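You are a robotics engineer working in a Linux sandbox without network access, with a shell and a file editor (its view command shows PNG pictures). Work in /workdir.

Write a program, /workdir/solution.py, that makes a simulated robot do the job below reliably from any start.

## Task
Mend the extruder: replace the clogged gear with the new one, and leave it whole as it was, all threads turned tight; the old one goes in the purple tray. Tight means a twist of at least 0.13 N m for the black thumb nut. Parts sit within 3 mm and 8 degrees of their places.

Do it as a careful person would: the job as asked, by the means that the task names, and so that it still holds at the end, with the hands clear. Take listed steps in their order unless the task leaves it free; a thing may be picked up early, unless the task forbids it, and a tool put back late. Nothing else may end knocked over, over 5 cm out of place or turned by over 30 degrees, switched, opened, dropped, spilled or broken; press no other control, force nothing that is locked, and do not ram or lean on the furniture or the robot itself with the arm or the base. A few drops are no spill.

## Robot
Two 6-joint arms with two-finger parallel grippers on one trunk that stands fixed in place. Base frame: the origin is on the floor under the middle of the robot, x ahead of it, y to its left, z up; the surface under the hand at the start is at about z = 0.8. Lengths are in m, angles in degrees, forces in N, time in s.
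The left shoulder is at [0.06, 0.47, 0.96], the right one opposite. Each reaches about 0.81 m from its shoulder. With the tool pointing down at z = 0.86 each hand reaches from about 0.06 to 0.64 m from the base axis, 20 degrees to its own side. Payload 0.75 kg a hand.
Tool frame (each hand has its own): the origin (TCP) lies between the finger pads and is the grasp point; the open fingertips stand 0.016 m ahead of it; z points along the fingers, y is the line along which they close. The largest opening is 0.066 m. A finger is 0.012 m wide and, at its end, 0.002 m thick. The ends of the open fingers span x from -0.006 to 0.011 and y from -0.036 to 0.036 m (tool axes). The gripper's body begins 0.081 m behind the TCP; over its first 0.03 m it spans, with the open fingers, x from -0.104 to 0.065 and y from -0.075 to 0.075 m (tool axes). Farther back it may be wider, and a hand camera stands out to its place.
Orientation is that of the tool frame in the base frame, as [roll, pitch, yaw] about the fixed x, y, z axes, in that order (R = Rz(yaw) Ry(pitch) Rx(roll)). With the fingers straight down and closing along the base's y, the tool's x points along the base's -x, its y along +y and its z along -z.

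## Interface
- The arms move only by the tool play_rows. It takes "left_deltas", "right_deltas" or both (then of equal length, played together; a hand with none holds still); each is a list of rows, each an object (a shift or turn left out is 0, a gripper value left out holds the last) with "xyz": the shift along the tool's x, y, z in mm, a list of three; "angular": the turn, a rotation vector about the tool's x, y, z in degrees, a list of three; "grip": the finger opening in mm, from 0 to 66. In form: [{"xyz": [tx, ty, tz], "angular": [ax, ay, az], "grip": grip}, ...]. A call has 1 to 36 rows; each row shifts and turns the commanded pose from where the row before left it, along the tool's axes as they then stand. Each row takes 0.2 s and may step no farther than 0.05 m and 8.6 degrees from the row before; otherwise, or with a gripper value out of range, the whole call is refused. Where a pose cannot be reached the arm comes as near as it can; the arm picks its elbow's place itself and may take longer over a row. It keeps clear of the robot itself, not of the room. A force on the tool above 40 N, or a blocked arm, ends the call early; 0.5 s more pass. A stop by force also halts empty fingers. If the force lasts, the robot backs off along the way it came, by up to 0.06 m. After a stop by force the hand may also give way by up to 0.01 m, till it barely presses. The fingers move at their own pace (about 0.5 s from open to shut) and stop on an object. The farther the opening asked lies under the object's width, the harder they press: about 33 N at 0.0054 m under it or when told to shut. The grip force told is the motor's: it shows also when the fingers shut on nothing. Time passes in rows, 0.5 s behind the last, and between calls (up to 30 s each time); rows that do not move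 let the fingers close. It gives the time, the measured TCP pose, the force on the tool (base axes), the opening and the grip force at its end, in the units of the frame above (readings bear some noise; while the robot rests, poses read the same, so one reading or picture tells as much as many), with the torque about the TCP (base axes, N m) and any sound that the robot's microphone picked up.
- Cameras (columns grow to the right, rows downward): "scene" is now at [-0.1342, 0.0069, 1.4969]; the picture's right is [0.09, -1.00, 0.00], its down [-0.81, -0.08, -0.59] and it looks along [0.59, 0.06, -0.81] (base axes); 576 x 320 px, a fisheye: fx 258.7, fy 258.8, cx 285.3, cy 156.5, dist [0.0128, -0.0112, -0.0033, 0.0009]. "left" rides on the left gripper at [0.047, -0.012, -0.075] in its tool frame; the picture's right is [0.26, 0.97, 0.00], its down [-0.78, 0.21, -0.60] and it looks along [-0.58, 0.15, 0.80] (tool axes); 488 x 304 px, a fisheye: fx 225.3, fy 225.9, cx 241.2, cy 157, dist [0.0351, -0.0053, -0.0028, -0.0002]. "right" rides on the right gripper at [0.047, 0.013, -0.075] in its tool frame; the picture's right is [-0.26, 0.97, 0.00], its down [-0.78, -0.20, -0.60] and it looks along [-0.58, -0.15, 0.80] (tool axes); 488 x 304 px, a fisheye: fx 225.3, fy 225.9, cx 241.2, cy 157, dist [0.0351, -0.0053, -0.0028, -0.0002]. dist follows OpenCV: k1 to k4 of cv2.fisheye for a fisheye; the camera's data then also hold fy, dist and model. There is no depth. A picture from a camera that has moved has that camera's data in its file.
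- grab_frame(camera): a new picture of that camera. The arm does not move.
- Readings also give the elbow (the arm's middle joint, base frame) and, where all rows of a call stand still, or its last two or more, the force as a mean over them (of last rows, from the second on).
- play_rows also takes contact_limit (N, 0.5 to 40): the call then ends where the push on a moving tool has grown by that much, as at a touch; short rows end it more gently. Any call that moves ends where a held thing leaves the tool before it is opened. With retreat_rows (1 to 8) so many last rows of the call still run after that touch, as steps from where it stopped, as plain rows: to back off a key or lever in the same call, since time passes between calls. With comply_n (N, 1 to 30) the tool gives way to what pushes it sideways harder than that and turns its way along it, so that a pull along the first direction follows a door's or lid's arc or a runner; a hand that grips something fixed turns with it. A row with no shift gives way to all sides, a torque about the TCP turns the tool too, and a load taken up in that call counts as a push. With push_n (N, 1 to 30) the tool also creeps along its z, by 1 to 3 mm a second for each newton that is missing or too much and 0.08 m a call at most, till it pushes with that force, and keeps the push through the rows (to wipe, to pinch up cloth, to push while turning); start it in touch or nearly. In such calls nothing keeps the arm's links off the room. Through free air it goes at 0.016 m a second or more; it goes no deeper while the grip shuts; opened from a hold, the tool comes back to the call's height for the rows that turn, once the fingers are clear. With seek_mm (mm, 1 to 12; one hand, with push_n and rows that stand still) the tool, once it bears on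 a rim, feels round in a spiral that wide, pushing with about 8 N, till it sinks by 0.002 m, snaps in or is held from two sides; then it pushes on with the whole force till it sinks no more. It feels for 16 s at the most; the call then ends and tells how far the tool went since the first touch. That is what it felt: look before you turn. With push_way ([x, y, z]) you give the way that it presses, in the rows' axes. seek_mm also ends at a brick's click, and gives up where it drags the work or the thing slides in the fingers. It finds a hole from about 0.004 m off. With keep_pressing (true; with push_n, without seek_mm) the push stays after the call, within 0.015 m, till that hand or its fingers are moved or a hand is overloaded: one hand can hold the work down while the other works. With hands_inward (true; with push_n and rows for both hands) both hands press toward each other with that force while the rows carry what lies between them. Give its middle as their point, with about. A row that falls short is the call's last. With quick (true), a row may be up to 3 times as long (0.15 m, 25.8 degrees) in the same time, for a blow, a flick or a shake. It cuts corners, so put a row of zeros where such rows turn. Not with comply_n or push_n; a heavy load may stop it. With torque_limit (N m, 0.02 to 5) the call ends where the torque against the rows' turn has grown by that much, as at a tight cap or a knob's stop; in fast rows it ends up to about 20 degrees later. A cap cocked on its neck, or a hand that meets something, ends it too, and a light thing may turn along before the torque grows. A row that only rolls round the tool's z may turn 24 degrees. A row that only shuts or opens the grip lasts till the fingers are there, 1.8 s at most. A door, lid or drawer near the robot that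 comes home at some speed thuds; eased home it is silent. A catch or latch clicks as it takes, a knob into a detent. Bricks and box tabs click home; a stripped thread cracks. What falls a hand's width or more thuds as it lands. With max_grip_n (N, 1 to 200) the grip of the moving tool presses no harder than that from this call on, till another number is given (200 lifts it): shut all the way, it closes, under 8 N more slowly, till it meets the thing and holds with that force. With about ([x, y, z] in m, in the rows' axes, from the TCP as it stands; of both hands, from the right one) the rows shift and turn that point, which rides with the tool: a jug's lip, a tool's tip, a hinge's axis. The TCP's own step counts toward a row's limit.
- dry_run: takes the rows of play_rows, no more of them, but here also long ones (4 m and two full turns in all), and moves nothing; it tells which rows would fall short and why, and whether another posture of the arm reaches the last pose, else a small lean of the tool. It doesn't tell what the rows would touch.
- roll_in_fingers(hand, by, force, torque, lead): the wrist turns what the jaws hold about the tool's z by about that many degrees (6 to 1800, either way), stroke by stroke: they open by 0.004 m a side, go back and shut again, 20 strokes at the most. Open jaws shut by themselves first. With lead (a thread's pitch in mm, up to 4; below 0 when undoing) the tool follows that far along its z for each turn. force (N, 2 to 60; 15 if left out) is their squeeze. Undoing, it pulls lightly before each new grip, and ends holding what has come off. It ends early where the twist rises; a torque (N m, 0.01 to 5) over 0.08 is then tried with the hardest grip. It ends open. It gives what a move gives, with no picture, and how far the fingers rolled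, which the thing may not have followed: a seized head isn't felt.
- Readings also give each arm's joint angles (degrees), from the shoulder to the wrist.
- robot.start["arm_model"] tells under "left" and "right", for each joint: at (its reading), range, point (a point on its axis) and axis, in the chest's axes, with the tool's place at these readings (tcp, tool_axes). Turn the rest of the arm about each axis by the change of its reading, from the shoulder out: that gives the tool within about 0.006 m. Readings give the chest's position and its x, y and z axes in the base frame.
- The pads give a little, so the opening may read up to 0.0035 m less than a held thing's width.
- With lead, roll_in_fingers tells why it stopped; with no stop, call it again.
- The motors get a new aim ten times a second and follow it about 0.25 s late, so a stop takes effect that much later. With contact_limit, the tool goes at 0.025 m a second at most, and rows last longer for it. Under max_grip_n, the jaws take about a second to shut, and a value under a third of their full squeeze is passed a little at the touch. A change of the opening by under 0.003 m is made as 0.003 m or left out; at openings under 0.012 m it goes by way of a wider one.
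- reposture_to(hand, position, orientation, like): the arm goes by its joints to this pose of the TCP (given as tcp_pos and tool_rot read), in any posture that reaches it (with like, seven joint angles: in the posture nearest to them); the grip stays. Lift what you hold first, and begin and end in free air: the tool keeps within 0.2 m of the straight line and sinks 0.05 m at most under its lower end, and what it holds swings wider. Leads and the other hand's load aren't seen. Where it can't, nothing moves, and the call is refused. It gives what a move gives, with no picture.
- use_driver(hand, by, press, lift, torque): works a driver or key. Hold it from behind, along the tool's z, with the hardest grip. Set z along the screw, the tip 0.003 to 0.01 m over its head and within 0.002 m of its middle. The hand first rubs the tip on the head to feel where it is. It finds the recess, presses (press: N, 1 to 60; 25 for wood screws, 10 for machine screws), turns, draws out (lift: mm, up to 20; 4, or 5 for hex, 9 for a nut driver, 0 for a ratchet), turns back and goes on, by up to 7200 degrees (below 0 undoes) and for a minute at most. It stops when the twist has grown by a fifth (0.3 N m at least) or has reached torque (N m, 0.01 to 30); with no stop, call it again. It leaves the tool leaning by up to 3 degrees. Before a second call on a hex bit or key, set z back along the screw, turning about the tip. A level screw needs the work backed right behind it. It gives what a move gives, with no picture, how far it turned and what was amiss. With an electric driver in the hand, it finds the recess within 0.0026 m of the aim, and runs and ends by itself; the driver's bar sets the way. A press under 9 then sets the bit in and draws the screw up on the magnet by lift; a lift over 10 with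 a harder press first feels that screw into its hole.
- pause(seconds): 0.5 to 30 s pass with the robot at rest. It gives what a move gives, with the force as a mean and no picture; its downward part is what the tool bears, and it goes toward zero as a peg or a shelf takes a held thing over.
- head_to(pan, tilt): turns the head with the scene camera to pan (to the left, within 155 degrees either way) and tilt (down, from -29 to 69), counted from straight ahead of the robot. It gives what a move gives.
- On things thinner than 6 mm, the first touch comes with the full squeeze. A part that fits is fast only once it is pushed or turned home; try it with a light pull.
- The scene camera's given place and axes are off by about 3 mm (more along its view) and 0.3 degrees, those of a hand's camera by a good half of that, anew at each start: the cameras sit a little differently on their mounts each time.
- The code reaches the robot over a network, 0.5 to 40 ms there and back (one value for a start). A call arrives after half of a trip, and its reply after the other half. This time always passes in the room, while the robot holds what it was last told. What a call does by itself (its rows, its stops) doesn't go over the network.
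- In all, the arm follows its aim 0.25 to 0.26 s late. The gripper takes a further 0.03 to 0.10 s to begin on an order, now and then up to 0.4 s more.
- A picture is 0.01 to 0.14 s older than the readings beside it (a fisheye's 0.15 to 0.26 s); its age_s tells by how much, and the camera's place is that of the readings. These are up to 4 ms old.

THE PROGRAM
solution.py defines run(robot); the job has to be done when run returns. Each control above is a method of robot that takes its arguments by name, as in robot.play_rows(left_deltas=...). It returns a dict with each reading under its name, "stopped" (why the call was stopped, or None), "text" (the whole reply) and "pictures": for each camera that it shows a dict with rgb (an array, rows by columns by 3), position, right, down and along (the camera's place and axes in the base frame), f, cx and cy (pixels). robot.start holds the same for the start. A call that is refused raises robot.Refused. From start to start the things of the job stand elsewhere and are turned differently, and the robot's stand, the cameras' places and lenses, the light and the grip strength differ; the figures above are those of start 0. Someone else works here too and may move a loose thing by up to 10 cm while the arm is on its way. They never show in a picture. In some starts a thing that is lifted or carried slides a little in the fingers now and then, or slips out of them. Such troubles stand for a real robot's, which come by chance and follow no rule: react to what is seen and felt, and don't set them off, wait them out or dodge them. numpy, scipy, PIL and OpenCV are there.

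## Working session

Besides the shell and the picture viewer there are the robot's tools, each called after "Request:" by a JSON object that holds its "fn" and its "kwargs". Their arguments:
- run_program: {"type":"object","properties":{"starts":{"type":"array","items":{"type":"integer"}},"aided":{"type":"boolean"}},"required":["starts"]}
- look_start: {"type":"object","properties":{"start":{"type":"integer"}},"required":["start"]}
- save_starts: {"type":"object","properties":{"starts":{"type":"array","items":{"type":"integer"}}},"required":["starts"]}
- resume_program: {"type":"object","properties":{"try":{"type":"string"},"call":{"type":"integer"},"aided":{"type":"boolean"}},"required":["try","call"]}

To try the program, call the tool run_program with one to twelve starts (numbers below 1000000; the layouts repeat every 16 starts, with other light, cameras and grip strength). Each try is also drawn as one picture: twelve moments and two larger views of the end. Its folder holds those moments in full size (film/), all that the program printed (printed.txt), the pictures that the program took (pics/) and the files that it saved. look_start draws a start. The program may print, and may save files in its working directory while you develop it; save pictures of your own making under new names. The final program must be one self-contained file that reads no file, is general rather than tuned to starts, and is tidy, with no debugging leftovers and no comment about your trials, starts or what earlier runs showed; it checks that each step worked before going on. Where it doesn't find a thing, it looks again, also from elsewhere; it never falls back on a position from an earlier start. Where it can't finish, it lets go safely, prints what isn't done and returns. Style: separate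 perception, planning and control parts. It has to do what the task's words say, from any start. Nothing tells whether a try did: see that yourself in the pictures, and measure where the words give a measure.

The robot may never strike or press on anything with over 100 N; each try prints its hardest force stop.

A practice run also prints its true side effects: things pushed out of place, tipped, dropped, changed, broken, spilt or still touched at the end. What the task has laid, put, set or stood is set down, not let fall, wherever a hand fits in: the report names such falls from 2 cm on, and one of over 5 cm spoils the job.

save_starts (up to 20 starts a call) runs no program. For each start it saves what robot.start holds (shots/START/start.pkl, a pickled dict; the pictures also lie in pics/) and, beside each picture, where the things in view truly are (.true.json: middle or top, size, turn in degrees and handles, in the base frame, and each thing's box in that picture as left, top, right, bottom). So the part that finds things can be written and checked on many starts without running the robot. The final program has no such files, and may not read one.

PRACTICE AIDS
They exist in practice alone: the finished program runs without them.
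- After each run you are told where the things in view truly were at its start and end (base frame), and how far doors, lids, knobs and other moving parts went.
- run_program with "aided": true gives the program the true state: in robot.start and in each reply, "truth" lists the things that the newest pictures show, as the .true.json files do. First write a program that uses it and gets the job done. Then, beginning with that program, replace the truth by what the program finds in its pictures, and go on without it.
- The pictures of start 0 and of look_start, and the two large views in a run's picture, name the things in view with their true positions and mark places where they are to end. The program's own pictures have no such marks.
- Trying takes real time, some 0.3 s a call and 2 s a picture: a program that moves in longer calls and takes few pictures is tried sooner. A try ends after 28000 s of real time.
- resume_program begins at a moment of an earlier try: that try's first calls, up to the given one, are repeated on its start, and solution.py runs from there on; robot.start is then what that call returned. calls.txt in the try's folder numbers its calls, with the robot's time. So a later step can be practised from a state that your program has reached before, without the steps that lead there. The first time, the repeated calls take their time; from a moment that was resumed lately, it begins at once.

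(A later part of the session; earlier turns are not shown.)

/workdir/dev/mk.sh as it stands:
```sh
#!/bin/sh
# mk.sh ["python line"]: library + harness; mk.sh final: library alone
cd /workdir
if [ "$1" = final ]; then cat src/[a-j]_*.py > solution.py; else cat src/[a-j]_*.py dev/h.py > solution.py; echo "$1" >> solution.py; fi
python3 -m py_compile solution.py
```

```bash
cd /workdir && cat src/f_bench.py dev/h.py
```

```text
# ---------------------------------------------------------------- perception: what is where

CLOSE_DOUBT, ROUGH_DOUBT, WILD_DOUBT = (3, 3, 1.5, .4, .4, 3), (6, 6, 2, .4, .4, 5), (8, 8, 6, 3, 3, 6)
LEAST_SHARE, SURE_SHARE, LEAST_LIKENESS = .45, .55, .55
SIGHT = 135.                                  # so far round a spot one view from above reaches
PAD_DEPTH = 13.                               # how far ahead of the TCP the pads press


class Rest:
    """A way to rest: the pose over a level frame on the table, how high to pinch, and from which sides (none: any)."""

    def __init__(self, pose=np.eye(4), pinch=0., sides=(), looks=()):
        self.pose, self.pinch, self.sides = pose, pinch, sides
        self.looks = looks                    # other solids as which the thing may show

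    def lifted(self, height):
        return Rest(shift(z=height) @ self.pose, self.pinch + height, self.sides, self.looks)


class Thing:
    """Something on the table. After a turn by its period it looks the same; period 0 means round."""

    def __init__(self, name, solids, period):
        self.name, self.solids, self.period = name, solids, period
        self.pose, self.rest, self.level = None, Rest(), None

    def foot(self, pose=None):
        """The level frame on the table over which it rests."""
        foot = (self.pose if pose is None else pose) @ inverse(self.rest.pose)
        return standing(apply(foot, (0, 0, self.rest.pinch)), yaw_of(foot))

    def rested(self, pose=None):
        return self.foot(pose) @ self.rest.pose

    def gap(self, points):
        """About how far the points are from it."""
        local = apply(inverse(self.pose), points)
        return np.min([norm(np.maximum(np.maximum(solid.corners.min(0) - local, local - solid.corners.max(0)), 0))
                       for solid in self.solids], 0)


class Part(Thing):
    """A part that goes on a pin of the extruder. It has a pose while it is loose, and a level while on its pin."""

    def __init__(self, name, shape, period, pin, seat, entry, rests, across, opening, sides):
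        super().__init__(name, shape(0, 0, 0), period)
        self.shape, self.pin, self.seat, self.entry, self.level = shape, pin, seat, entry, seat
        self.across, self.opening, self.sides = across, opening, sides
        self.rests, self.rest = rests, rests[0]
        self.corners = np.vstack([solid.corners for solid in self.solids])
        self.middle = (self.corners.min(0) + self.corners.max(0)) / 2
        self.radius = norm(self.corners - self.middle).max()

    def is_upright(self):
        return self.rest is self.rests[0]

    def is_askew(self):
        return self.rest not in self.rests

    def settle(self, pose, propped):
        """Takes the rest that is likest this pose; if it may be propped up on something, the pose itself."""
        rest = self.rest = self.rests[int(pose[2, 2] < .7)]
        if not self.is_upright():
            pose = max((pose @ spin(angle) for angle in range(0, 360, 90 if self.period else 3)), key=lambda twin: twin[2, 0])
        self.pose, self.level = pose, None
        flat = self.rested()
        lift = apply(pose, self.middle)[2] - apply(flat, self.middle)[2]
        if propped and (lift > 5.5 or angle_between(pose[:3, 2], flat[:3, 2]) > 15):
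            foot = standing(apply(pose, self.middle), yaw_of(self.foot()))
            self.rest = Rest(inverse(foot) @ pose, rest.pinch + lift, rest.sides, rest.looks)

    def grasp(self, side, lean=0.):
        """Its pose in the frame of a tool that takes it with this yaw and lean, the fingertips clear of the table."""
        tool = shift(z=self.rest.pinch) @ hand(side, lean) @ shift(-self.across, 0, -PAD_DEPTH)
        lowest = apply(tool, finger_solids(0)[0].corners)[:, 2].min()
        return inverse(shift(z=max(1.5 - lowest, 0)) @ tool) @ self.rest.pose

    def breadth(self, grasp):
        """About the opening of the fingers that hold it so."""
        return np.ptp(apply(grasp, self.corners)[:, 1]) - 1


class Extruder(Thing):
    """The motor with the parts that are on it."""

    def __init__(self, parts):
        self.name, self.period, self.parts = 'extruder', 360, parts
        self.pose, self.rest, self.level = None, Rest(), None
        self.station = None                   # the spot at which it is worked on

    def shape(self, flank=False, but=None):
        mounted = [part for part in self.parts if part.level is not None and part is not but]
        return motor_solids(flank) + [solid for part in mounted for solid in part.shape(part.level, *part.pin)]

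    solids = property(shape)


def standing(spot, yaw=0.):
    return shift(*spot[:2], TABLE) @ spin(yaw)


def lying(radius, waist, looks=()):
    """The rest on the side, with the top towards -x."""
    return Rest(frame(turn([0, -90, 0]), (waist, 0, radius)), radius, (0, 180, 90, 270), looks)


def make_nut(name, stud):
    on_its_head = Rest(frame(turn([0, 180, 0]), (0, 0, 13)), 5.5)
    return Part(name, nut_solids, 0, stud, NUT_SEAT, THREAD_START, [Rest(pinch=7.3), lying(10, 8.5), on_its_head], .7, 35, ())


def make_gear(name, colour):
    return Part(name, lambda z, x, y: gear_solids(z, colour), 0, (0, 0), GEAR_SEAT, SHAFT_TOP,
                [Rest(pinch=15), lying(7.5, 11)], 2, 26, (45, 225))


def make_cover():
    sides = (90, 180, 0, 270)
    return Part('cover', lambda z, x, y: cover_solids(z), 180, (0, 0), COVER_SEAT, STUD_TOP,
                [Rest(pinch=5.5, sides=sides), lying(21, 4, [shaded_cover_solids()])], 2.5, 56, sides)


def make_post():
    """The post that stands free; it is no loose part, but serves as a handle."""
    return Part('post', lambda z, x, y: [Rod(x, y, 8.6, z, z + 21, RED)], 0, STUDS[1], GEAR_SEAT, GEAR_SEAT,
                [Rest(pinch=11)], 2, 24, (45, 225))


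class Ground:
    """A map of the table: how far each place is from the edge, from the clutter and from bulky things, which may be tall."""
    CELL, CLUTTER_HEIGHT, BULK = 5., 45., 70.

    def __init__(self, picture, known):
        view = TopView(picture, (450, 0), 760, TABLE, self.CELL)
        view.blank(known, 8)
        nearest = ndimage.distance_transform_edt(~view.seen, return_distances=False, return_indices=True)
        wood = (abs(cv2.blur(view.tints, (2, 2))) < (.21, .13, .11)).all(-1)[tuple(nearest)]
        patches = ndimage.label(ndimage.binary_opening(wood & picture.holds(picture.project(view.points)), iterations=2))[0]
        top = patches == np.bincount(patches[patches > 0]).argmax()
        table = cv2.fillConvexPoly(np.zeros(top.shape, np.uint8), cv2.convexHull(cv2.findNonZero(top.astype(np.uint8))), 1) > 0
        self.corner = view.points[0, 0, :2]
        self.edge = self.CELL * ndimage.distance_transform_edt(table)
        self.clutter = self.CELL * ndimage.distance_transform_edt(wood | (self.edge < 15))
        cores = self.CELL * ndimage.distance_transform_edt(~top & np.maximum.accumulate(table.any(1))[:, None]) > self.BULK
        self.bulk = np.maximum(self.CELL * ndimage.distance_transform_edt(~cores) - self.BULK, 0)
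        self.shunned = []                     # spots at which an arm ran into something

    def read(self, layer, points):
        cells = np.clip(np.round((points[..., :2] - self.corner) / self.CELL).astype(int), 0, len(layer) - 1)
        return layer[cells[..., 0], cells[..., 1]]

    def to_edge(self, points):
        return self.read(self.edge, points)

    def on_table(self, points):
        return self.to_edge(points) > 10

    def to_clutter(self, points):
        above = np.maximum(points[..., 2] - TABLE - self.CLUTTER_HEIGHT, 0)
        return np.minimum(np.hypot(self.read(self.clutter, points), above), self.to_bulk(points))

    def to_bulk(self, points):
        return self.read(self.bulk, points)


class Bench:
    """All that is known about the things of the job."""

    def __init__(self):
        self.nuts = [make_nut('first nut', STUDS[0]), make_nut('second nut', STUDS[1])]
        self.cover, self.old_gear, self.new_gear = make_cover(), make_gear('old gear', SOOT), make_gear('new gear', BRASS)
        self.new_gear.level = None
        self.extruder = Extruder([self.old_gear, self.new_gear, self.cover, *self.nuts])
        self.post, self.tray = make_post(), Thing('tray', tray_solids(), 180)
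        self.ground = None

    def things(self, but=()):
        return [thing for thing in (self.extruder, self.tray, *self.extruder.parts)
                if thing.pose is not None and thing not in but]

    def bodies(self, but=()):
        return [(thing.solids, thing.pose) for thing in self.things(but)]

    def place_of(self, thing):
        return thing.pose if thing.level is None else self.extruder.pose @ shift(*thing.pin, thing.level)

    def is_aside(self, part):
        return part.pose is not None and not part.is_askew() and norm((part.pose - self.extruder.pose)[:2, 3]) > 75

    def is_in_tray(self, part):
        return part.pose is not None and (abs(apply(inverse(self.tray.pose) @ part.pose, part.middle)) < (50, 35, 22)).all()

    def gap(self, points, but=()):
        """How far the points are from the clutter and from the things."""
        return np.min([self.ground.to_clutter(points)] + [thing.gap(points) for thing in self.things(but)], 0)

    def floor(self, points):
        """How low these points of a hand and its load may be on their way."""
        top = max(solid.corners[:, 2].max() for solid in self.extruder.solids)
        over_extruder = norm(points[:, :2] - self.extruder.pose[:2, 3]) < 62
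        over_clutter = self.ground.read(self.ground.clutter, points) < 15
        return TABLE + np.where(over_extruder, top + 9, np.where(over_clutter, self.ground.CLUTTER_HEIGHT + 12, 30))

    def survey(self, picture):
        """Finds the things in a picture from the head; says whether the extruder and the tray were in it."""
        for thing in (self.extruder, self.tray, self.new_gear):
            solids = thing.shape(flank=True) if thing is self.extruder else thing.solids
            thing.pose = None
            pose, likeness = candidates(picture, solids, standing((380, 0)), 400, thing.period, self.bodies())[0]
            if likeness > LEAST_LIKENESS:
                thing.pose = pose
        if self.extruder.pose is None or self.tray.pose is None:
            return False
        self.ground = Ground(picture, self.bodies())
        return True

    def sees(self, picture, thing, doubt=CLOSE_DOUBT, guesses=None):
        """Follows a thing from where it was; says whether it is still about there."""
        if guesses is None:
            yaws = (0, -6, 6, -12, 12) if thing.period or thing.rest.sides else (0,)
            guesses = [thing.foot() @ spin(yaw) @ thing.rest.pose for yaw in yaws]
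        pose, share = surest(track(picture, solids, thing.rested(), doubt, self.bodies(but=[thing]), guesses)
                             for solids in (thing.solids, *thing.rest.looks))
        if share > LEAST_SHARE:
            thing.pose = pose
        return share > LEAST_SHARE

    def see(self, picture, thing, doubt=CLOSE_DOUBT, guesses=None):
        if not self.sees(picture, thing, doubt, guesses):
            raise Missing(thing)

    def outlines_of_extruder(self, pictures):
        """Its outline in each picture that shows it, and its pose in the last; either end may be the lever's."""
        options = []
        for flip in (0, 180):
            pose, outlines = self.extruder.pose @ spin(flip), []
            for picture in pictures:
                start = self.extruder.rested(pose)
                guesses = [start @ spin(yaw) for yaw in (0, -6, 6, -12, 12)]
                found, share = track(picture, self.extruder.solids, start, WILD_DOUBT, guesses=guesses, radius=45)
                if share > LEAST_SHARE:
                    pose = found
                    outlines.append(Outline(picture, self.extruder.solids, pose))
                    outlines[-1].measure(1.5)
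            options.append((sum((outline.clear - .5).sum() for outline in outlines), outlines, pose))
        return max(options, key=lambda option: option[0])[1:]

    def is_seated(self, picture, part):
        """Whether the picture shows a part on its pin and all the way down."""
        rest = [(self.extruder.shape(but=part), self.extruder.pose)]
        seat = self.extruder.pose @ shift(*part.pin, part.seat)
        pose, share = fit([picture], part.solids, seat, (.3, .3, 4, .01, .01, .01), rest)
        return share > LEAST_SHARE and norm((pose - seat)[:3, 3]) < 2.5

    def places_for(self, picture, thing, spot):
        """Where the picture may show a thing that is round about a spot, the likeliest place first."""
        for other in self.things(but=[thing]):
            if norm(other.pose[:2, 3] - spot) < SIGHT + 30:
                self.sees(picture, other, ROUGH_DOUBT)
        found = candidates(picture, thing.solids, standing(spot), SIGHT, thing.period, self.bodies(but=[thing]))
        return [pose for pose, likeness in found if likeness > .8 * LEAST_LIKENESS and norm(pose[:2, 3] - spot) < SIGHT + 20]

    def sees_at(self, picture, thing, poses):
        """Says whether a thing shows at one of these places."""
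        before = thing.pose
        for thing.pose in poses:
            if self.sees(picture, thing, ROUGH_DOUBT):
                return True
        thing.pose = before
        return False

    def search(self, pictures, part, spot):
        """The pose of a part near a spot, however and on whatever it rests; None if the pictures do not show it."""
        known = [(self.extruder.shape(flank=True, but=part), self.extruder.pose), *self.bodies(but=[part, self.extruder])]
        steps = np.arange(-60, 61, 2.5)
        points = np.stack(np.meshgrid(spot[0] + steps, spot[1] + steps, TABLE + np.arange(4, 96, 2.5)), -1).reshape(-1, 3)
        points = points[(points[:, 2] < self.floor(points)) & self.ground.on_table(points)]
        twins = [apply(self.place_of(nut), nut.middle) for nut in self.nuts if part in self.nuts and nut is not part]
        best = None, SURE_SHARE
        for middle in whereabouts(pictures, part, points, known, self.ground.on_table) if len(points) else ():
            pose, share = attitude(pictures, part, middle, known)
            if all(norm(apply(pose, part.middle) - twin) > 10 for twin in twins):
                best = surest([best, (pose, share)])
            if best[1] > .75:
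                break
        return best[0]

    def examine(self, pictures, part, spot):
        """Says whether the pictures show a part near a spot, and notes how it rests, loose or on its pin."""
        pose = self.search(pictures, part, spot)
        if pose is None:
            return False
        place = inverse(self.extruder.pose @ shift(*part.pin)) @ pose
        askew = max(angle_between(place[:3, 2], (0, 0, 1)), abs(wrap(yaw_of(place), 180)) * bool(part.period))
        if norm(place[:2, 3]) > 3 or askew > 10 or place[2, 3] > part.entry + 2.5:
            part.settle(pose, self.gap(apply(pose, [part.middle]), but=[part])[0] < part.radius + 3)
        elif part.level is None:
            level = part.entry if part in self.nuts else part.seat if place[2, 3] < part.seat + 3 else place[2, 3]
            part.pose, part.rest, part.level = None, part.rests[0], level
        return True

    def tell_ends(self, picture, nut):
        """Tells from a close view whether a standing nut is upright or on its head."""
        foot, others = nut.foot(), self.bodies(but=[nut])
        fits = [(rest, *fit([picture], nut.solids, foot @ rest.pose, (3, 3, 1.5, .1, .1, .1), others)) for rest in nut.rests[::2]]
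        nut.rest, nut.pose, _ = max(fits, key=lambda found: found[2])




# ---- dev harness
import pickle,os,time,sys,traceback
np.set_printoptions(suppress=True,linewidth=200,precision=1)
LOG=[];DEV=dict(calls=0,truth={},now={},last=None,depth=0);RESUME=None;STOP_AFTER=None
class Spy:
    def __init__(s,r):
        s._r=r;s.start=r.start;s.Refused=r.Refused;s._see(r.start)
        if 'arm_model' not in s.start or len(s.start.get('pictures') or {})<3:
            base=pickle.load(open('/workdir/shots/0/start.pkl','rb'));s.start=dict(s.start);s.start['pictures']=dict(s.start.get('pictures') or {})
            s.start.setdefault('arm_model',base['arm_model'])
            for h in ('left','right'):
                T=lambda q:frame(Rotation.from_euler('xyz',q[h+'_tool_rot'],degrees=True).as_matrix(),1000*np.array(q[h+'_tcp_pos']))
                c=T(s.start)@inverse(T(base))@camera_pose(base['pictures'][h])
                s.start['pictures'].setdefault(h,dict(position=c[:3,3]/1000,right=c[:3,0],down=c[:3,1],along=c[:3,2]))
    def _see(s,a):
        k={}
        for t in a.get('truth') or []:
            if 'centre' in t: k.setdefault(t['name'],[]).append(t)
        DEV['truth'].update(k)
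        if k: DEV['now']=k
        if 'clock' in a: DEV['last']=a
    def __getattr__(s,n):
        f=getattr(s._r,n)
        def g(**kw):
            a=f(**kw);DEV['calls']+=1;s._see(a)
            if n=='grab_frame' and kw['camera']=='scene': pickle.dump((a['pictures']['scene'],a.get('truth')),open('scene%d.pkl'%DEV['calls'],'wb'))
            ex=[l for l in a.get('text','').split('\n') if 'sound' in l.lower() or 'heard' in l.lower()]
            if a.get('stopped') or ex: note('!!',a.get('stopped'),ex,a['text'][:300].replace('\n','|'))
            return a
        return g
def brief(*names):
    out=[]
    for n,ts in DEV['now'].items():
        if any(k in n for k in names or ('gear','nut','extruder')):
            for t in ts: out.append('%s%s y%d t%d'%(n.split()[0][:3]+n.split()[-1][:3],tuple(int(round(v*1000)) for v in np.array(t['centre'])-[0,0,.8]),t['yaw'],t['tilt']))
    return ' '.join(out).replace(', ',',')
def ri(t): return t.rests.index(t.rest) if hasattr(t,'rests') and t.rest in t.rests else int(bool(t.rest.looks or t.rest.pose[2,2]<.7))
def note(*a):
    with open('trace.txt','a') as f: print('[%d %.0f]'%(DEV['calls'],DEV['last']['clock']),' '*DEV['depth'],*a,file=f)
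def short(v):
    if hasattr(v,'name'): return v.name
    if isinstance(v,np.ndarray) and v.shape==(4,4): return '<%.1f %.1f %.1f y%.1f t%.1f,%.1f>'%(*v[:3,3],yaw_of(v),*(57.3*v[:2,2]))
    if isinstance(v,(float,np.floating)): return '%.2f'%v
    if isinstance(v,(tuple,list)): return '('+' '.join(short(x) for x in v[:3])+')'
    if isinstance(v,(Picture,Outline)) or callable(v): return ''
    return str(v)
def traced(cls,name,before=False,extra=None):
    f=getattr(cls,name)
    def g(s,*a,**k):
        if before: note('>',name,*map(short,a));DEV['depth']+=1
        try: r=f(s,*a,**k)
        finally: DEV['depth']-=before
        if not before or r is not None or extra: note('<' if before else '',name,*([] if before else map(short,a)),'' if r is None else '= '+short(r),extra(s,*a) if extra else '')
        return r
    setattr(cls,name,g)
_picture=Arm.picture
def _pic(s):
    p=_picture(s);p.n=len(LOG);p.tool=s.pose
    LOG.append(dict(tag=sys._getframe(2).f_code.co_name,side=s.side,rgb=p.rgb.astype(np.uint8),f=p.focus,c=p.centre,lens=p.lens,pose=p.pose,tool=p.tool,readings=s.readings,mount=s.mount,opening=s.opening,truth=DEV['now'],call=DEV['calls'],fits=[],poses=[]))
    note('#%d'%p.n,LOG[-1]['tag'],short(p.tool@hand(0)),'j6 %.0f op %.1f'%(s.angles[5],s.opening),'F',np.array(DEV['last'][s.side+'_contact_force']),brief());return p
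Arm.picture=_pic
_track=track
def track(picture,solids,pose,doubt,others=(),guesses=None,radius=30):
    T,sh=_track(picture,solids,pose,doubt,others,guesses,radius)
    if hasattr(picture,'n') and sys._getframe(1).f_code.co_name!='fitted':
        o=Outline(picture,solids,T,others);LOG[picture.n]['fits'].append(o.pixels);LOG[picture.n]['poses'].append((len(solids),pose,T,sh))
        note('   fit[%d] %.2f n%d'%(len(solids),sh,len(o)),short(T),'moved',(T-pose)[:3,3],'in tool',(inverse(picture.tool)@T)[:3,3],'tilt',(inverse(picture.tool)@T)[:2,2]*57.3)
    return T,sh
for n in 'calibrate find examine close_in pick_up draw_off take_off set_down put_at stand_up put_in_tray offer put_on start_nut unscrew screw_down drag hold_lever leave_lever tighten'.split(): traced(Hand,n,True)
traced(Hand,'stroke',extra=lambda s,nut,*a:'level %.2f'%nut.level)
traced(Bench,'places_for');traced(Bench,'tell_ends',extra=lambda s,p,n:n.rests.index(n.rest));traced(Bench,'examine',extra=lambda s,p,q,*a:'rest %d askew %d level %s %s'%(ri(q),q.is_askew(),q.level,short(s.place_of(q)) if s.place_of(q) is not None else ''));traced(Arm,'shuts_on',extra=lambda s,*a:'%.1f'%s.opening);traced(Arm,'calibrate_camera',extra=lambda s:s.mount[:3,3]);traced(Arm,'calibrate_joints',extra=lambda s,*a:s.offsets);traced(Bench,'is_seated')
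traced(Arm,'land',extra=lambda s,p,*a:'miss %s trim %s'%((s.pose-p)[:3,3],s.trim));traced(Arm,'touch_down',extra=lambda s,p,*a:'at %s'%((s.pose-p)[:3,3]))
traced(Arm,'wring',extra=lambda s:'j6 %.1f op %.1f'%(s.angles[5],s.opening))
_attitude=attitude
def attitude(pictures,part,middle,known):
    T,sh=_attitude(pictures,part,middle,known);note('   attitude %.2f'%sh,short(T),'mid',apply(T,part.middle),'from',middle)
    for p in pictures: LOG[p.n]['fits'].append(Outline(p,part.solids,T,known).pixels)
    return T,sh
_crowded=is_crowded
def is_crowded(shoulder,bench,part):
    r=_crowded(shoulder,bench,part);g,o=best_grasp(shoulder,bench,part);note('crowded',r,'gap %.1f opening %.0f'%(bench.extruder.gap(swept_points(part.pose@inverse(g),o,part.breadth(g))).min(),o));return r
_examine=Bench.examine
def _ex(s,pictures,part,spot):
    LOG[pictures[0].n]['exam']=dict(part=part.name,spot=spot,state={t.name:(t.pose,t.level,ri(t)) for t in (s.extruder,s.tray,*s.extruder.parts)},ground=vars(s.ground) if 'g' not in DEV else None);DEV['g']=1
    return _examine(s,pictures,part,spot)
Bench.examine=_ex
def objects(job):
    b=job.bench;o=dict(job=job,bench=b,ex=b.extruder,tray=b.tray,left=job.worker.arm,right=job.helper.arm,w=job.worker,h=job.helper)
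    o.update({p.name:p for p in b.extruder.parts})
    if b.ground: o['ground']=b.ground
    return o
KEEP='rest calibrated home pose level aim trim mount offsets load grasp gripped way_in station corner edge clutter bulk shunned'.split()
def keep(job,index):
    d={n:{k:ri(o) if k=='rest' else v for k,v in vars(o).items() if k in KEEP and not(k=='pose' and isinstance(o,Arm))} for n,o in objects(job).items()}
    pickle.dump(dict(call=DEV['calls'],index=index,state=d),open('ck%d.pkl'%index,'wb'))
def restore(job,path):
    d=pickle.load(open('/workdir/runs/'+path,'rb'));DEV['calls']=d['call'];job.bench.ground=Ground.__new__(Ground)
    for n,o in objects(job).items():
        vars(o).update(d['state'][n])
        if 'rest' in d['state'][n]: o.rest=getattr(o,'rests',[Rest()])[0 if o.rest=='upright' else o.rest]
    g=job.bench.ground
    if not hasattr(g,'bulk'): g.bulk=g.edge*0+np.maximum(600-g.corner[0]-5*np.arange(len(g.edge)),0)[:,None]+500*(np.arange(len(g.edge))*5+g.corner[1]<300);g.shunned=[]
    return d['index']
_attempt=Job.attempt
def _att(s,step,*a):
    note('=== STEP',DEV['index'],step.__name__,*map(short,a));_attempt(s,step,*a);DEV['index']+=1;keep(s,DEV['index']);note('=== done; next ck%d at call %d'%(DEV['index'],DEV['calls']))
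Job.attempt=_att
_recover=Job.recover
def _rec(s,t): note('!!! RECOVER',t);print('[%d] step %d'%(DEV['calls'],DEV['index']));_recover(s,t)
Job.recover=_rec
def run(robot):
    try:
        job=Job(Spy(robot));DEV['index']=first=restore(job,RESUME) if RESUME else 0
        steps=job.steps()[first:STOP_AFTER];job.steps=lambda:list(steps);job.run();print('t=%.0f pics %d'%(DEV['last']['clock'],len(LOG)))
    finally: pickle.dump(LOG,open('log.pkl','wb'))
```

```bash
cd /workdir && sh dev/mk.sh && python3 dev/names.py; cat src/e_find.py
```

```text
undefined set()
unused []
attrs? ['BULK', 'CELL', 'CLUTTER_HEIGHT']
lines 2043 longest 134
# ---------------------------------------------------------------- perception: finding things on the table

FARTHEST = 620.                               # no hand gets farther ahead


def tints(colours, wood):
    """How much lighter, redder and yellower than the table's wood the colours are."""
    change = np.log(np.asarray(colours, np.float32) + 8) - np.log(np.asarray(wood, np.float32) + 8)
    return change @ np.array([[.15, 1, 0], [.15, -1, 1], [.15, 0, -1]], np.float32)


def wood_among(colours):
    """The colour in which the table shows."""
    brown = colours[(colours[:, 0] > 1.12 * colours[:, 1]) & (colours[:, 1] > 1.05 * colours[:, 2])]
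    return np.median(brown[brown[:, 0] >= .6 * np.percentile(brown[:, 0], 90)], 0) if len(brown) > 20 else WOOD


class TopView:
    """A picture laid out flat on a level, as tints on a square grid."""

    def __init__(self, picture, middle, radius, level, cell):
        self.picture, self.cell = picture, cell
        steps = np.arange(-radius, radius + .1, cell)
        xs, ys = np.meshgrid(middle[0] + steps, middle[1] + steps, indexing='ij')
        self.points = np.stack([xs, ys, 0 * xs + level], -1)
        pixels = picture.project(self.points)
        self.seen = picture.holds(pixels) & ~self.covers(picture.riders)
        colours = Picture.sample(picture.rgb, pixels)
        self.tints = tints(colours, wood_among(colours[self.seen])) * self.seen[..., None]

    def first_hits(self, bodies, points):
        rays = unit(points.reshape(-1, 3) - self.picture.pose[:3, 3])
        return self.picture.cast(bodies, rays)[1].reshape(points.shape[:2])

    def covers(self, bodies):
        return self.first_hits(bodies, self.points) < sum(len(solids) for solids, _ in bodies)

    def blank(self, bodies, margin=5):
        """Leaves out what is known already."""
        covered = ndimage.binary_dilation(self.covers(bodies), iterations=int(margin / self.cell) + 1)
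        self.seen &= ~covered
        self.tints[covered] = 0

    def likeness(self, solids, pose, size):
        """For each cell, how like the body the view is if the body stands there."""
        half = int(size / self.cell)
        steps = self.cell * np.arange(-half, half + 1)
        patch = np.stack(np.meshgrid(pose[0, 3] + steps, pose[1, 3] + steps, self.points[0, 0, 2], indexing='ij'), -1)
        hits = self.first_hits([(solids, pose)], patch[:, :, 0])
        blur = .8 * norm(pose[:3, 3] - self.picture.pose[:3, 3]) / self.picture.focus[0] / self.cell
        model = cv2.GaussianBlur(tints([solid.colour for solid in solids] + [WOOD], WOOD)[hits], (0, 0), blur)
        window = ndimage.binary_dilation(hits < len(solids), iterations=int(6 / self.cell)).astype(np.float32)

        def summed(image, kernel):
            return cv2.filter2D(np.ascontiguousarray(image), -1, kernel, borderType=cv2.BORDER_CONSTANT)

        shared = sum(summed(self.tints[..., i], model[..., i].copy()) for i in range(3))
        return 2 * shared / ((model ** 2).sum() + summed((self.tints ** 2).sum(-1), window) + 1e-6)

    def best_places(self, solids, pose, size, yaws=(0,), count=3):
        """The poses that suit the view best, with their likeness; the body keeps its height and tilt."""
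        turned = [pose @ spin(yaw) for yaw in yaws]
        scores = np.array([self.likeness(solids, trial, size) for trial in turned])
        scores[:, self.points[..., 0] > FARTHEST] = -1
        places = []
        for _ in range(count):
            k, i, j = np.unravel_index(scores.argmax(), scores.shape)
            places.append((shift(*(self.points[i, j, :2] - pose[:2, 3])) @ turned[k], scores[k, i, j]))
            scores[:, norm(self.points - self.points[i, j]) < .6 * size] = -1
        return places


def candidates(picture, solids, guess, radius, period, known=(), count=3):
    """Where a body may stand within the radius of a guess, the likeliest place first; period 0 means round."""
    corners = np.vstack([solid.corners for solid in solids])
    level = guess[2, 3] + .8 * corners[:, 2].max()
    size = norm(corners[:, :2]).max() + .6 * corners[:, 2].max() + 8
    cell = float(np.clip(.7 * norm(guess[:3, 3] - picture.pose[:3, 3]) / picture.focus[0], 1.2, 2.5))
    view = TopView(picture, guess[:2, 3], radius + size / 2, level, cell)
    view.blank(known)
    found = []
    for pose, _ in view.best_places(solids, guess, size, range(0, max(period, 1), 15), count):
        near = TopView(picture, pose[:2, 3], size + 20, level, cell)
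        near.blank(known)
        found += near.best_places(solids, pose, size, range(-12, 13, 3) if period else (0,), 1)
    return sorted(found, key=lambda place: -place[1])


def whereabouts(pictures, part, points, known, on_table):
    """The points at which blobs of a part's colour show that the known bodies do not account for, the best first."""
    score = 0
    for picture in pictures:
        bodies = [*known, *picture.riders]
        pixels = grid(np.arange(0., picture.height, 2), np.arange(0., picture.width, 2))[..., ::-1]
        hits = picture.cast(bodies, picture.rays(pixels.reshape(-1, 2)))[1].reshape(pixels.shape[:2])
        expected = tints([solid.colour for solids, _ in bodies for solid in solids] + [WOOD], WOOD)[hits]
        places, colours = picture.project(points), picture.rgb[::2, ::2]
        shown = tints(colours, wood_among(Picture.sample(picture.rgb, places[None, ::20])[0]))
        surprise = np.clip(norm(shown - expected) - norm(shown - tints(part.solids[0].colour, WOOD)), -.1, .3)
        surprise[(hits == hits.max()) & ~on_table(picture.on_level(pixels, TABLE))] = -.1
        blur = .3 * part.radius * picture.focus[0] / norm(points.mean(0) - picture.pose[:3, 3])
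        blobs = cv2.GaussianBlur(surprise, (0, 0), blur) - cv2.GaussianBlur(surprise, (0, 0), 3 * blur)
        score += ndimage.map_coordinates(blobs, places.T[::-1] / 2, order=1)
    for _ in range(3):
        best = points[score.argmax()]
        score[norm(points - best) < 1.5 * part.radius] = -1
        yield best


def attitude(pictures, part, middle, known):
    """Fits a part whose middle is about known, however it is turned. Gives its pose and the share of its outline."""
    def suits(guess):
        outlines = [Outline(picture, part.solids, guess, known) for picture in pictures]
        scores = [(outline.best_slide(7.5)[1], len(outline)) for outline in outlines if len(outline) >= 8]
        return sum(score * count for score, count in scores) / sum((count for _, count in scores), 20)

    def best_fit(guesses, radii):
        return surest(fit(pictures, part.solids, guess, (4, 4, 4, 12, 12, 12), known, radii) for guess in guesses)

    def turned(pose, turns):
        return [pose @ shift(*part.middle) @ each @ shift(*-part.middle) for each in turns]

    tilts = [spin(yaw) @ frame(turn([0, tilt, 0])) @ spin(twist)
             for tilt, span, step in ((0, 1, 1), (22, 360, 60), (45, 360, 30), (68, 360, 24), (90, 180, 20))
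             for yaw in range(0, span, step) for twist in ((0, 30, 60) if part.period else (0,))]
    guesses = sorted(turned(shift(*middle - part.middle), tilts), key=suits, reverse=True)
    pose, _ = best_fit(guesses[:6], (8, 6, 4, 3, 2, 1.5))
    flip = frame(turn([180, 0, 0]))
    pose, share = best_fit(turned(pose, [np.eye(4), spin(90) if part.period else flip]), (3, 2, 1.5))
    return turned(pose, [flip if pose[2, 2] < -.7 else np.eye(4)])[0], share
```

Request:
{"fn": "run_program", "kwargs": {"starts": [66,56,57,58,59,60,61,62], "aided": true}}

```text
start 66: the program ran to its end; ended at 998 s after 755 calls; force stops 0; side effects: none; picture: runs/036_start66/film.png
truly, at the start (base frame, m): extruder motor middle [0.399, 0.083, 0.839], turned -40.0 degrees; new gear middle [0.463, 0.088, 0.81], turned 174.0 degrees; extruder cover middle [0.405, 0.089, 0.869], turned -40.0 degrees; black thumb nut middle [0.383, 0.087, 0.88], turned -40.0 degrees; worn tray top [0.439, -0.046, 0.804], turned -50.0 degrees; purple tray middle [0.439, -0.046, 0.811], turned -50.0 degrees; sanding block middle [0.64, 0.0, 0.815], turned -75.0 degrees; grey printed cover middle [0.625, 0.16, 0.815], turned -90.0 degrees
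truly, at the end (base frame, m): extruder motor middle [0.4, 0.08, 0.839], turned -37.0 degrees; new gear middle [0.405, 0.087, 0.854], turned -176.0 degrees; extruder cover middle [0.405, 0.088, 0.869], turned -37.0 degrees; black thumb nut middle [0.384, 0.084, 0.88], turned -128.0 degrees; black thumb nut middle [0.427, 0.09, 0.88], turned 176.0 degrees; worn tray top [0.439, -0.046, 0.804], turned -50.0 degrees
truly, parts that move: brass insert of the blue mount slides from 0 (shut) to 10 (open) mm: 0 at the start, 0 to 0 on the way, 0 at the end; kitchen scale tare button slides from 0 (shut) to 2 (open) mm: -0 at the start, -0 to -0 on the way, -0 at the end; brass insert of the orange mount slides from 0 (shut) to 10 (open) mm: 0 at the start, 0 to 0 on the way, 0 at the end; scrap mill drawer slides from 0 (shut) to 85 (open) mm: 0 at the start, 0 to 0 on the way, 0 at the end; scrap mill crank turns from 0 (shut) to 360 (open) degrees: 0 at the start, 0 to 0 on the way, 0 at the end
Trouble: the first nut is not where it was
[364] step 8
The first nut took 0.26 N m.
The second nut took 0.27 N m.
t=998 pics 145

start 56: the program ran to its end; ended at 910 s after 696 calls; force stops 0; side effects: none; picture: runs/036_start56/film.png
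truly, at the start (base frame, m): extruder motor middle [0.291, 0.049, 0.839], turned -62.0 degrees; new gear middle [0.301, 0.172, 0.81], turned -140.0 degrees; extruder cover middle [0.298, 0.053, 0.869], turned -62.0 degrees; black thumb nut middle [0.277, 0.06, 0.88], turned -62.0 degrees; black thumb nut middle [0.319, 0.046, 0.88], turned -62.0 degrees; worn tray top [0.41, 0.098, 0.804], turned 87.0 degrees; purple tray middle [0.41, 0.098, 0.811], turned 87.0 degrees; kitchen scale tare button middle [0.564, -0.135, 0.819], slid to -0.0 (shut 0.0, open 0.002); sanding block middle [0.54, 0.1, 0.815], turned -75.0 degrees; grey printed cover middle [0.525, 0.26, 0.815], turned -90.0 degrees; kitchen scale middle [0.65, -0.08, 0.809], turned -90.0 degrees; green misprint middle [0.58, 0.345, 0.817], turned -90.0 degrees; hex key middle [0.62, 0.24, 0.802], turned -85.0 degrees; blue pla filament spool middle [0.605, -0.34, 0.831], turned -70.0 degrees; purple misprint middle [0.56, 0.4, 0.818], turned -90.0 degrees
truly, at the end (base frame, m): extruder motor middle [0.296, 0.055, 0.839], turned -59.0 degrees; new gear middle [0.304, 0.059, 0.854], turned -94.0 degrees; extruder cover middle [0.303, 0.059, 0.869], turned -59.0 degrees; black thumb nut middle [0.282, 0.064, 0.88], turned -129.0 degrees; black thumb nut middle [0.325, 0.054, 0.88], turned 163.0 degrees; clogged gear middle [0.412, 0.096, 0.814], turned -93.0 degrees; worn tray top [0.41, 0.098, 0.804], turned 87.0 degrees; purple misprint middle [0.56, 0.4, 0.818], turned -90.0 degrees; grey printed cover middle [0.525, 0.26, 0.815], turned -90.0 degrees; green misprint middle [0.58, 0.345, 0.817], turned -90.0 degrees; blue pla filament spool middle [0.605, -0.34, 0.831], turned -70.0 degrees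; orange petg filament spool middle [0.605, -0.565, 0.831], turned -120.0 degrees; purple tray middle [0.41, 0.098, 0.811], turned 87.0 degrees; scrap mill crank middle [0.68, 0.563, 0.935], turned to 0.0 degrees (shut 0.0, open 360.0); hex key middle [0.62, 0.24, 0.802], turned -85.0 degrees
truly, parts that move: kitchen scale tare button slides from 0 (shut) to 2 (open) mm: -0 at the start, -0 to -0 on the way, -0 at the end; scrap mill crank turns from 0 (shut) to 360 (open) degrees: 0 at the start, 0 to 0 on the way, 0 at the end; brass insert of the orange mount slides from 0 (shut) to 10 (open) mm: 0 at the start, 0 to 0 on the way, 0 at the end; brass insert of the blue mount slides from 0 (shut) to 10 (open) mm: 0 at the start, 0 to 0 on the way, 0 at the end
Trouble: the new gear is not where it was
[278] step 6
The first nut took 0.25 N m.
The second nut took 0.27 N m.
t=910 pics 131

start 57: the program ran to its end; ended at 938 s after 710 calls; force stops 0; side effects: none; picture: runs/036_start57/film.png
truly, at the start (base frame, m): extruder motor middle [0.417, 0.089, 0.839], turned -85.0 degrees; new gear middle [0.356, 0.153, 0.81], turned 153.0 degrees; extruder cover middle [0.426, 0.09, 0.869], turned -85.0 degrees; black thumb nut middle [0.409, 0.104, 0.88], turned -85.0 degrees; worn tray top [0.47, -0.05, 0.804], turned -87.0 degrees; purple tray middle [0.47, -0.05, 0.811], turned -87.0 degrees; grey printed cover middle [0.625, 0.26, 0.815], turned -90.0 degrees; sanding block middle [0.64, 0.1, 0.815], turned -75.0 degrees
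truly, at the end (base frame, m): extruder motor middle [0.418, 0.09, 0.839], turned -79.0 degrees; new gear middle [0.426, 0.092, 0.854], turned 121.0 degrees; extruder cover middle [0.427, 0.092, 0.869], turned -79.0 degrees; black thumb nut middle [0.408, 0.104, 0.88], turned -158.0 degrees; black thumb nut middle [0.444, 0.079, 0.88], turned 153.0 degrees; worn tray top [0.47, -0.05, 0.804], turned -87.0 degrees; grey printed cover middle [0.625, 0.26, 0.815], turned -90.0 degrees; purple misprint middle [0.66, 0.4, 0.818], turned -90.0 degrees
truly, parts that move: kitchen scale tare button slides from 0 (shut) to 2 (open) mm: -0 at the start, -0 to -0 on the way, -0 at the end; brass insert of the orange mount slides from 0 (shut) to 10 (open) mm: 0 at the start, 0 to 0 on the way, 0 at the end; brass insert of the blue mount slides from 0 (shut) to 10 (open) mm: 0 at the start, 0 to 0 on the way, 0 at the end; scrap mill crank turns from 0 (shut) to 360 (open) degrees: 0 at the start, 0 to 0 on the way, 0 at the end; scrap mill drawer slides from 0 (shut) to 85 (open) mm: 0 at the start, 0 to 0 on the way, 0 at the end
The first nut took 0.24 N m.
The second nut took 0.23 N m.
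t=938 pics 133

start 58: the program ran to its end; ended at 919 s after 702 calls; force stops 0; side effects: none; picture: runs/036_start58/film.png
truly, at the start (base frame, m): extruder motor middle [0.419, 0.255, 0.839], turned -143.0 degrees; new gear middle [0.335, 0.161, 0.81], turned 82.0 degrees; extruder cover middle [0.424, 0.248, 0.869], turned -143.0 degrees; black thumb nut middle [0.427, 0.27, 0.88], turned -143.0 degrees; black thumb nut middle [0.421, 0.226, 0.88], turned -143.0 degrees; worn tray top [0.35, 0.042, 0.804], turned 123.0 degrees; blue pla filament spool middle [0.605, -0.44, 0.831], turned -70.0 degrees; orange petg filament spool middle [0.605, -0.665, 0.831], turned -120.0 degrees; kitchen scale tare button middle [0.564, -0.235, 0.819], slid to -0.0 (shut 0.0, open 0.002); purple misprint middle [0.56, 0.3, 0.818], turned -90.0 degrees; scrap mill crank middle [0.68, 0.463, 0.935], turned to 0.0 degrees (shut 0.0, open 360.0); green misprint middle [0.58, 0.245, 0.817], turned -90.0 degrees; grey printed cover middle [0.525, 0.16, 0.815], turned -90.0 degrees; kitchen scale middle [0.65, -0.18, 0.809], turned -90.0 degrees
truly, at the end (base frame, m): extruder motor middle [0.416, 0.261, 0.839], turned -140.0 degrees; extruder cover middle [0.422, 0.255, 0.869], turned 40.0 degrees; black thumb nut middle [0.424, 0.276, 0.88], turned 136.0 degrees; black thumb nut middle [0.42, 0.232, 0.88], turned -176.0 degrees; clogged gear middle [0.352, 0.046, 0.814], turned -101.0 degrees; worn tray top [0.35, 0.042, 0.804], turned 123.0 degrees; purple misprint middle [0.56, 0.3, 0.818], turned -90.0 degrees; blue pla filament spool middle [0.605, -0.44, 0.831], turned -70.0 degrees; scrap mill crank middle [0.68, 0.463, 0.935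], turned to 0.0 degrees (shut 0.0, open 360.0); green misprint middle [0.58, 0.245, 0.817], turned -90.0 degrees; grey printed cover middle [0.525, 0.16, 0.815], turned -90.0 degrees; scrap mill drawer middle [0.669, 0.49, 0.841], slid to 0.0 (shut 0.0, open 0.085)
truly, parts that move: kitchen scale tare button slides from 0 (shut) to 2 (open) mm: -0 at the start, -0 to -0 on the way, -0 at the end; scrap mill crank turns from 0 (shut) to 360 (open) degrees: 0 at the start, 0 to 0 on the way, 0 at the end; scrap mill drawer slides from 0 (shut) to 85 (open) mm: 0 at the start, 0 to 0 on the way, 0 at the end; brass insert of the blue mount slides from 0 (shut) to 10 (open) mm: 0 at the start, 0 to 0 on the way, 0 at the end; brass insert of the orange mount slides from 0 (shut) to 10 (open) mm: 0 at the start, 0 to 0 on the way, 0 at the end; press heater switch turns from 0 (shut) to 50 (open) degrees: -0 at the start, -0 to -0 on the way, -0 at the end
Trouble: the left hand lost what it held
[230] step 4
The first nut took 0.24 N m.
The second nut took 0.28 N m.
t=919 pics 133

start 59: the program ran to its end; ended at 715 s after 537 calls; force stops 0; side effects: none; picture: runs/036_start59/film.png
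truly, at the start (base frame, m): extruder motor middle [0.363, 0.266, 0.839], turned -19.0 degrees; new gear middle [0.24, 0.204, 0.81], turned -13.0 degrees; extruder cover middle [0.366, 0.274, 0.869], turned -19.0 degrees; black thumb nut middle [0.346, 0.264, 0.88], turned -19.0 degrees; black thumb nut middle [0.385, 0.284, 0.88], turned -19.0 degrees; clogged gear middle [0.366, 0.274, 0.854], turned -19.0 degrees; worn tray top [0.37, -0.1, 0.804], turned -87.0 degrees; purple tray middle [0.37, -0.1, 0.811], turned -87.0 degrees; sanding block middle [0.54, 0.05, 0.815], turned -75.0 degrees; grey printed cover middle [0.525, 0.21, 0.815], turned -90.0 degrees; kitchen scale tare button middle [0.564, -0.185, 0.819], slid to -0.0 (shut 0.0, open 0.002); scrap mill crank middle [0.68, 0.513, 0.935], turned to 0.0 degrees (shut 0.0, open 360.0); purple misprint middle [0.56, 0.35, 0.818], turned -90.0 degrees; hex key middle [0.62, 0.19, 0.802], turned -85.0 degrees; kitchen scale middle [0.65, -0.13, 0.809], turned -90.0 degrees; green misprint middle [0.58, 0.295, 0.817], turned -90.0 degrees
truly, at the end (base frame, m): extruder motor middle [0.409, 0.261, 0.839], turned 12.0 degrees; new gear middle [0.316, 0.096, 0.81], turned 114.0 degrees; extruder cover middle [0.378, 0.414, 0.804], turned 34.0 degrees; black thumb nut middle [0.41, 0.176, 0.806], turned 130.0 degrees; worn tray top [0.371, -0.101, 0.804], turned -87.0 degrees; blue pla filament spool middle [0.605, -0.39, 0.831], turned -70.0 degrees; purple misprint middle [0.56, 0.35, 0.818], turned -90.0 degrees; grey printed cover middle [0.525, 0.21, 0.815], turned -90.0 degrees; green misprint middle [0.58, 0.295, 0.817], turned -90.0 degrees; purple tray middle [0.371, -0.101, 0.811], turned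 -87.0 degrees; scrap mill crank middle [0.68, 0.513, 0.935], turned to 0.0 degrees (shut 0.0, open 360.0); kitchen scale tare button middle [0.564, -0.185, 0.819], slid to -0.0 (shut 0.0, open 0.002); orange petg filament spool middle [0.605, -0.615, 0.831], turned -120.0 degrees
truly, parts that move: kitchen scale tare button slides from 0 (shut) to 2 (open) mm: -0 at the start, -0 to -0 on the way, -0 at the end; scrap mill crank turns from 0 (shut) to 360 (open) degrees: 0 at the start, 0 to 0 on the way, 0 at the end; brass insert of the orange mount slides from 0 (shut) to 10 (open) mm: 0 at the start, 0 to 0 on the way, 0 at the end; brass insert of the blue mount slides from 0 (shut) to 10 (open) mm: 0 at the start, 0 to 0 on the way, 0 at the end; scrap mill drawer slides from 0 (shut) to 85 (open) mm: 0 at the start, 0 to 0 on the way, 0 at the end
Trouble: the left hand lost what it held
[286] step 6
Trouble: the new gear is not where it was
[409] step 6
Trouble: the new gear is not where it was
[440] step 6
Trouble: the new gear is not where it was
[471] step 6
Trouble: the new gear is not where it was
[502] step 6
Trouble: the new gear is not where it was
Not done: fit the new gear, fit the cover, screw the first nut on, screw the second nut on, tighten the nuts, put the extruder back.
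t=715 pics 118

start 60: the program ran to its end; ended at 999 s after 736 calls; force stops 0; side effects: none; picture: runs/036_start60/film.png
truly, at the start (base frame, m): extruder motor middle [0.353, 0.055, 0.839], turned -85.0 degrees; new gear middle [0.319, 0.287, 0.81], turned 169.0 degrees; extruder cover middle [0.362, 0.056, 0.869], turned -85.0 degrees; black thumb nut middle [0.345, 0.07, 0.88], turned -85.0 degrees; black thumb nut middle [0.379, 0.042, 0.88], turned -85.0 degrees; worn tray top [0.37, -0.1, 0.804], turned -87.0 degrees; purple tray middle [0.37, -0.1, 0.811], turned -87.0 degrees; grey printed cover middle [0.525, 0.21, 0.815], turned -90.0 degrees; purple misprint middle [0.56, 0.35, 0.818], turned -90.0 degrees; green misprint middle [0.58, 0.295, 0.817], turned -90.0 degrees; hex key middle [0.62, 0.19, 0.802], turned -85.0 degrees; sanding block middle [0.54, 0.05, 0.815], turned -75.0 degrees; scrap mill crank middle [0.68, 0.513, 0.935], turned to 0.0 degrees (shut 0.0, open 360.0); orange printed mount middle [0.69, 0.18, 0.81], turned -90.0 degrees; blue printed mount middle [0.71, 0.27, 0.81], turned -90.0 degrees
truly, at the end (base frame, m): extruder motor middle [0.358, 0.06, 0.839], turned -78.0 degrees; new gear middle [0.367, 0.062, 0.854], turned 139.0 degrees; extruder cover middle [0.367, 0.062, 0.869], turned 102.0 degrees; black thumb nut middle [0.348, 0.074, 0.88], turned -128.0 degrees; black thumb nut middle [0.385, 0.05, 0.88], turned 154.0 degrees; clogged gear middle [0.37, -0.081, 0.814], turned -105.0 degrees; worn tray top [0.37, -0.1, 0.804], turned -87.0 degrees; purple misprint middle [0.56, 0.35, 0.818], turned -90.0 degrees; blue pla filament spool middle [0.605, -0.39, 0.831], turned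 -70.0 degrees; grey printed cover middle [0.525, 0.21, 0.815], turned -90.0 degrees; green misprint middle [0.58, 0.295, 0.817], turned -90.0 degrees; purple tray middle [0.37, -0.1, 0.811], turned -87.0 degrees; scrap mill crank middle [0.68, 0.513, 0.935], turned to 0.0 degrees (shut 0.0, open 360.0); kitchen scale tare button middle [0.564, -0.185, 0.819], slid to -0.0 (shut 0.0, open 0.002); orange petg filament spool middle [0.605, -0.615, 0.831], turned -120.0 degrees
truly, parts that move: scrap mill crank turns from 0 (shut) to 360 (open) degrees: 0 at the start, 0 to 0 on the way, 0 at the end; kitchen scale tare button slides from 0 (shut) to 2 (open) mm: -0 at the start, -0 to -0 on the way, -0 at the end; brass insert of the orange mount slides from 0 (shut) to 10 (open) mm: 0 at the start, 0 to 0 on the way, 0 at the end; brass insert of the blue mount slides from 0 (shut) to 10 (open) mm: 0 at the start, 0 to 0 on the way, 0 at the end; scrap mill drawer slides from 0 (shut) to 85 (open) mm: 0 at the start, 0 to 0 on the way, 0 at the end
Trouble: the tray is not where it was
[260] step 5
Trouble: the cover is not where it was
[309] step 7
The first nut took 0.24 N m.
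The second nut took 0.24 N m.
t=999 pics 143

start 61: the program ran to its end; ended at 992 s after 758 calls; force stops 0; side effects: none; picture: runs/036_start61/film.png
truly, at the start (base frame, m): extruder motor middle [0.422, 0.109, 0.839], turned -103.0 degrees; new gear middle [0.33, 0.088, 0.81], turned -146.0 degrees; extruder cover middle [0.43, 0.107, 0.869], turned -103.0 degrees; black thumb nut middle [0.418, 0.125, 0.88], turned -103.0 degrees; worn tray top [0.42, -0.1, 0.804], turned -87.0 degrees; purple tray middle [0.42, -0.1, 0.811], turned -87.0 degrees; grey printed cover middle [0.575, 0.21, 0.815], turned -90.0 degrees; sanding block middle [0.59, 0.05, 0.815], turned -75.0 degrees
truly, at the end (base frame, m): extruder motor middle [0.422, 0.108, 0.839], turned -101.0 degrees; extruder cover middle [0.431, 0.106, 0.869], turned -101.0 degrees; black thumb nut middle [0.419, 0.124, 0.88], turned 174.0 degrees; black thumb nut middle [0.443, 0.088, 0.88], turned 83.0 degrees; worn tray top [0.42, -0.1, 0.804], turned -87.0 degrees; purple misprint middle [0.61, 0.35, 0.818], turned -90.0 degrees; grey printed cover middle [0.575, 0.21, 0.815], turned -90.0 degrees; purple tray middle [0.42, -0.1, 0.811], turned -87.0 degrees; blue pla filament spool middle [0.655, -0.39, 0.831], turned -70.0 degrees; green misprint middle [0.63, 0.295, 0.817], turned -90.0 degrees
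truly, parts that move: kitchen scale tare button slides from 0 (shut) to 2 (open) mm: -0 at the start, -0 to -0 on the way, -0 at the end; brass insert of the blue mount slides from 0 (shut) to 10 (open) mm: 0 at the start, 0 to 0 on the way, 0 at the end; brass insert of the orange mount slides from 0 (shut) to 10 (open) mm: 0 at the start, 0 to 0 on the way, 0 at the end; scrap mill crank turns from 0 (shut) to 360 (open) degrees: 0 at the start, 0 to 0 on the way, 0 at the end; scrap mill drawer slides from 0 (shut) to 85 (open) mm: 0 at the start, 0 to 0 on the way, 0 at the end
Trouble: the left hand lost what it held
[470] step 9
The first nut took 0.26 N m.
The second nut took 0.21 N m.
t=992 pics 148

start 62: the program ran to its end; ended at 926 s after 684 calls; force stops 0; side effects: none; picture: runs/036_start62/film.png
truly, at the start (base frame, m): extruder motor middle [0.26, 0.073, 0.839], turned -94.0 degrees; new gear middle [0.415, 0.078, 0.81], turned -111.0 degrees; extruder cover middle [0.268, 0.072, 0.869], turned -94.0 degrees; black thumb nut middle [0.254, 0.089, 0.88], turned -94.0 degrees; black thumb nut middle [0.283, 0.056, 0.88], turned -94.0 degrees; worn tray top [0.415, -0.056, 0.804], turned -11.0 degrees; purple tray middle [0.415, -0.056, 0.811], turned -11.0 degrees; sanding block middle [0.54, 0.0, 0.815], turned -75.0 degrees; kitchen scale tare button middle [0.564, -0.235, 0.819], slid to -0.0 (shut 0.0, open 0.002); grey printed cover middle [0.525, 0.16, 0.815], turned -90.0 degrees; kitchen scale middle [0.65, -0.18, 0.809], turned -90.0 degrees; green misprint middle [0.58, 0.245, 0.817], turned -90.0 degrees; purple misprint middle [0.56, 0.3, 0.818], turned -90.0 degrees; hex key middle [0.62, 0.14,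 0.802], turned -85.0 degrees
truly, at the end (base frame, m): extruder motor middle [0.255, 0.072, 0.839], turned -94.0 degrees; new gear middle [0.264, 0.072, 0.854], turned -145.0 degrees; extruder cover middle [0.263, 0.072, 0.869], turned -94.0 degrees; black thumb nut middle [0.249, 0.088, 0.88], turned 151.0 degrees; black thumb nut middle [0.278, 0.055, 0.88], turned 92.0 degrees; clogged gear middle [0.408, -0.052, 0.814], turned -101.0 degrees; worn tray top [0.415, -0.056, 0.804], turned -11.0 degrees; blue pla filament spool middle [0.605, -0.44, 0.831], turned -70.0 degrees; purple misprint middle [0.56, 0.3, 0.818], turned -90.0 degrees; scrap mill crank middle [0.68, 0.463, 0.935], turned to 0.0 degrees (shut 0.0, open 360.0); green misprint middle [0.58, 0.245, 0.817], turned -90.0 degrees; grey printed cover middle [0.525, 0.16, 0.815], turned -90.0 degrees; purple tray middle [0.415, -0.056, 0.811], turned -11.0 degrees
truly, parts that move: kitchen scale tare button slides from 0 (shut) to 2 (open) mm: -0 at the start, -0 to -0 on the way, -0 at the end; scrap mill crank turns from 0 (shut) to 360 (open) degrees: 0 at the start, 0 to 0 on the way, 0 at the end; scrap mill drawer slides from 0 (shut) to 85 (open) mm: 0 at the start, 0 to 0 on the way, 0 at the end; brass insert of the orange mount slides from 0 (shut) to 10 (open) mm: 0 at the start, 0 to 0 on the way, 0 at the end; brass insert of the blue mount slides from 0 (shut) to 10 (open) mm: 0 at the start, 0 to 0 on the way, 0 at the end
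The first nut took 0.24 N m.
The second nut took 0.32 N m.
t=926 pics 127
```

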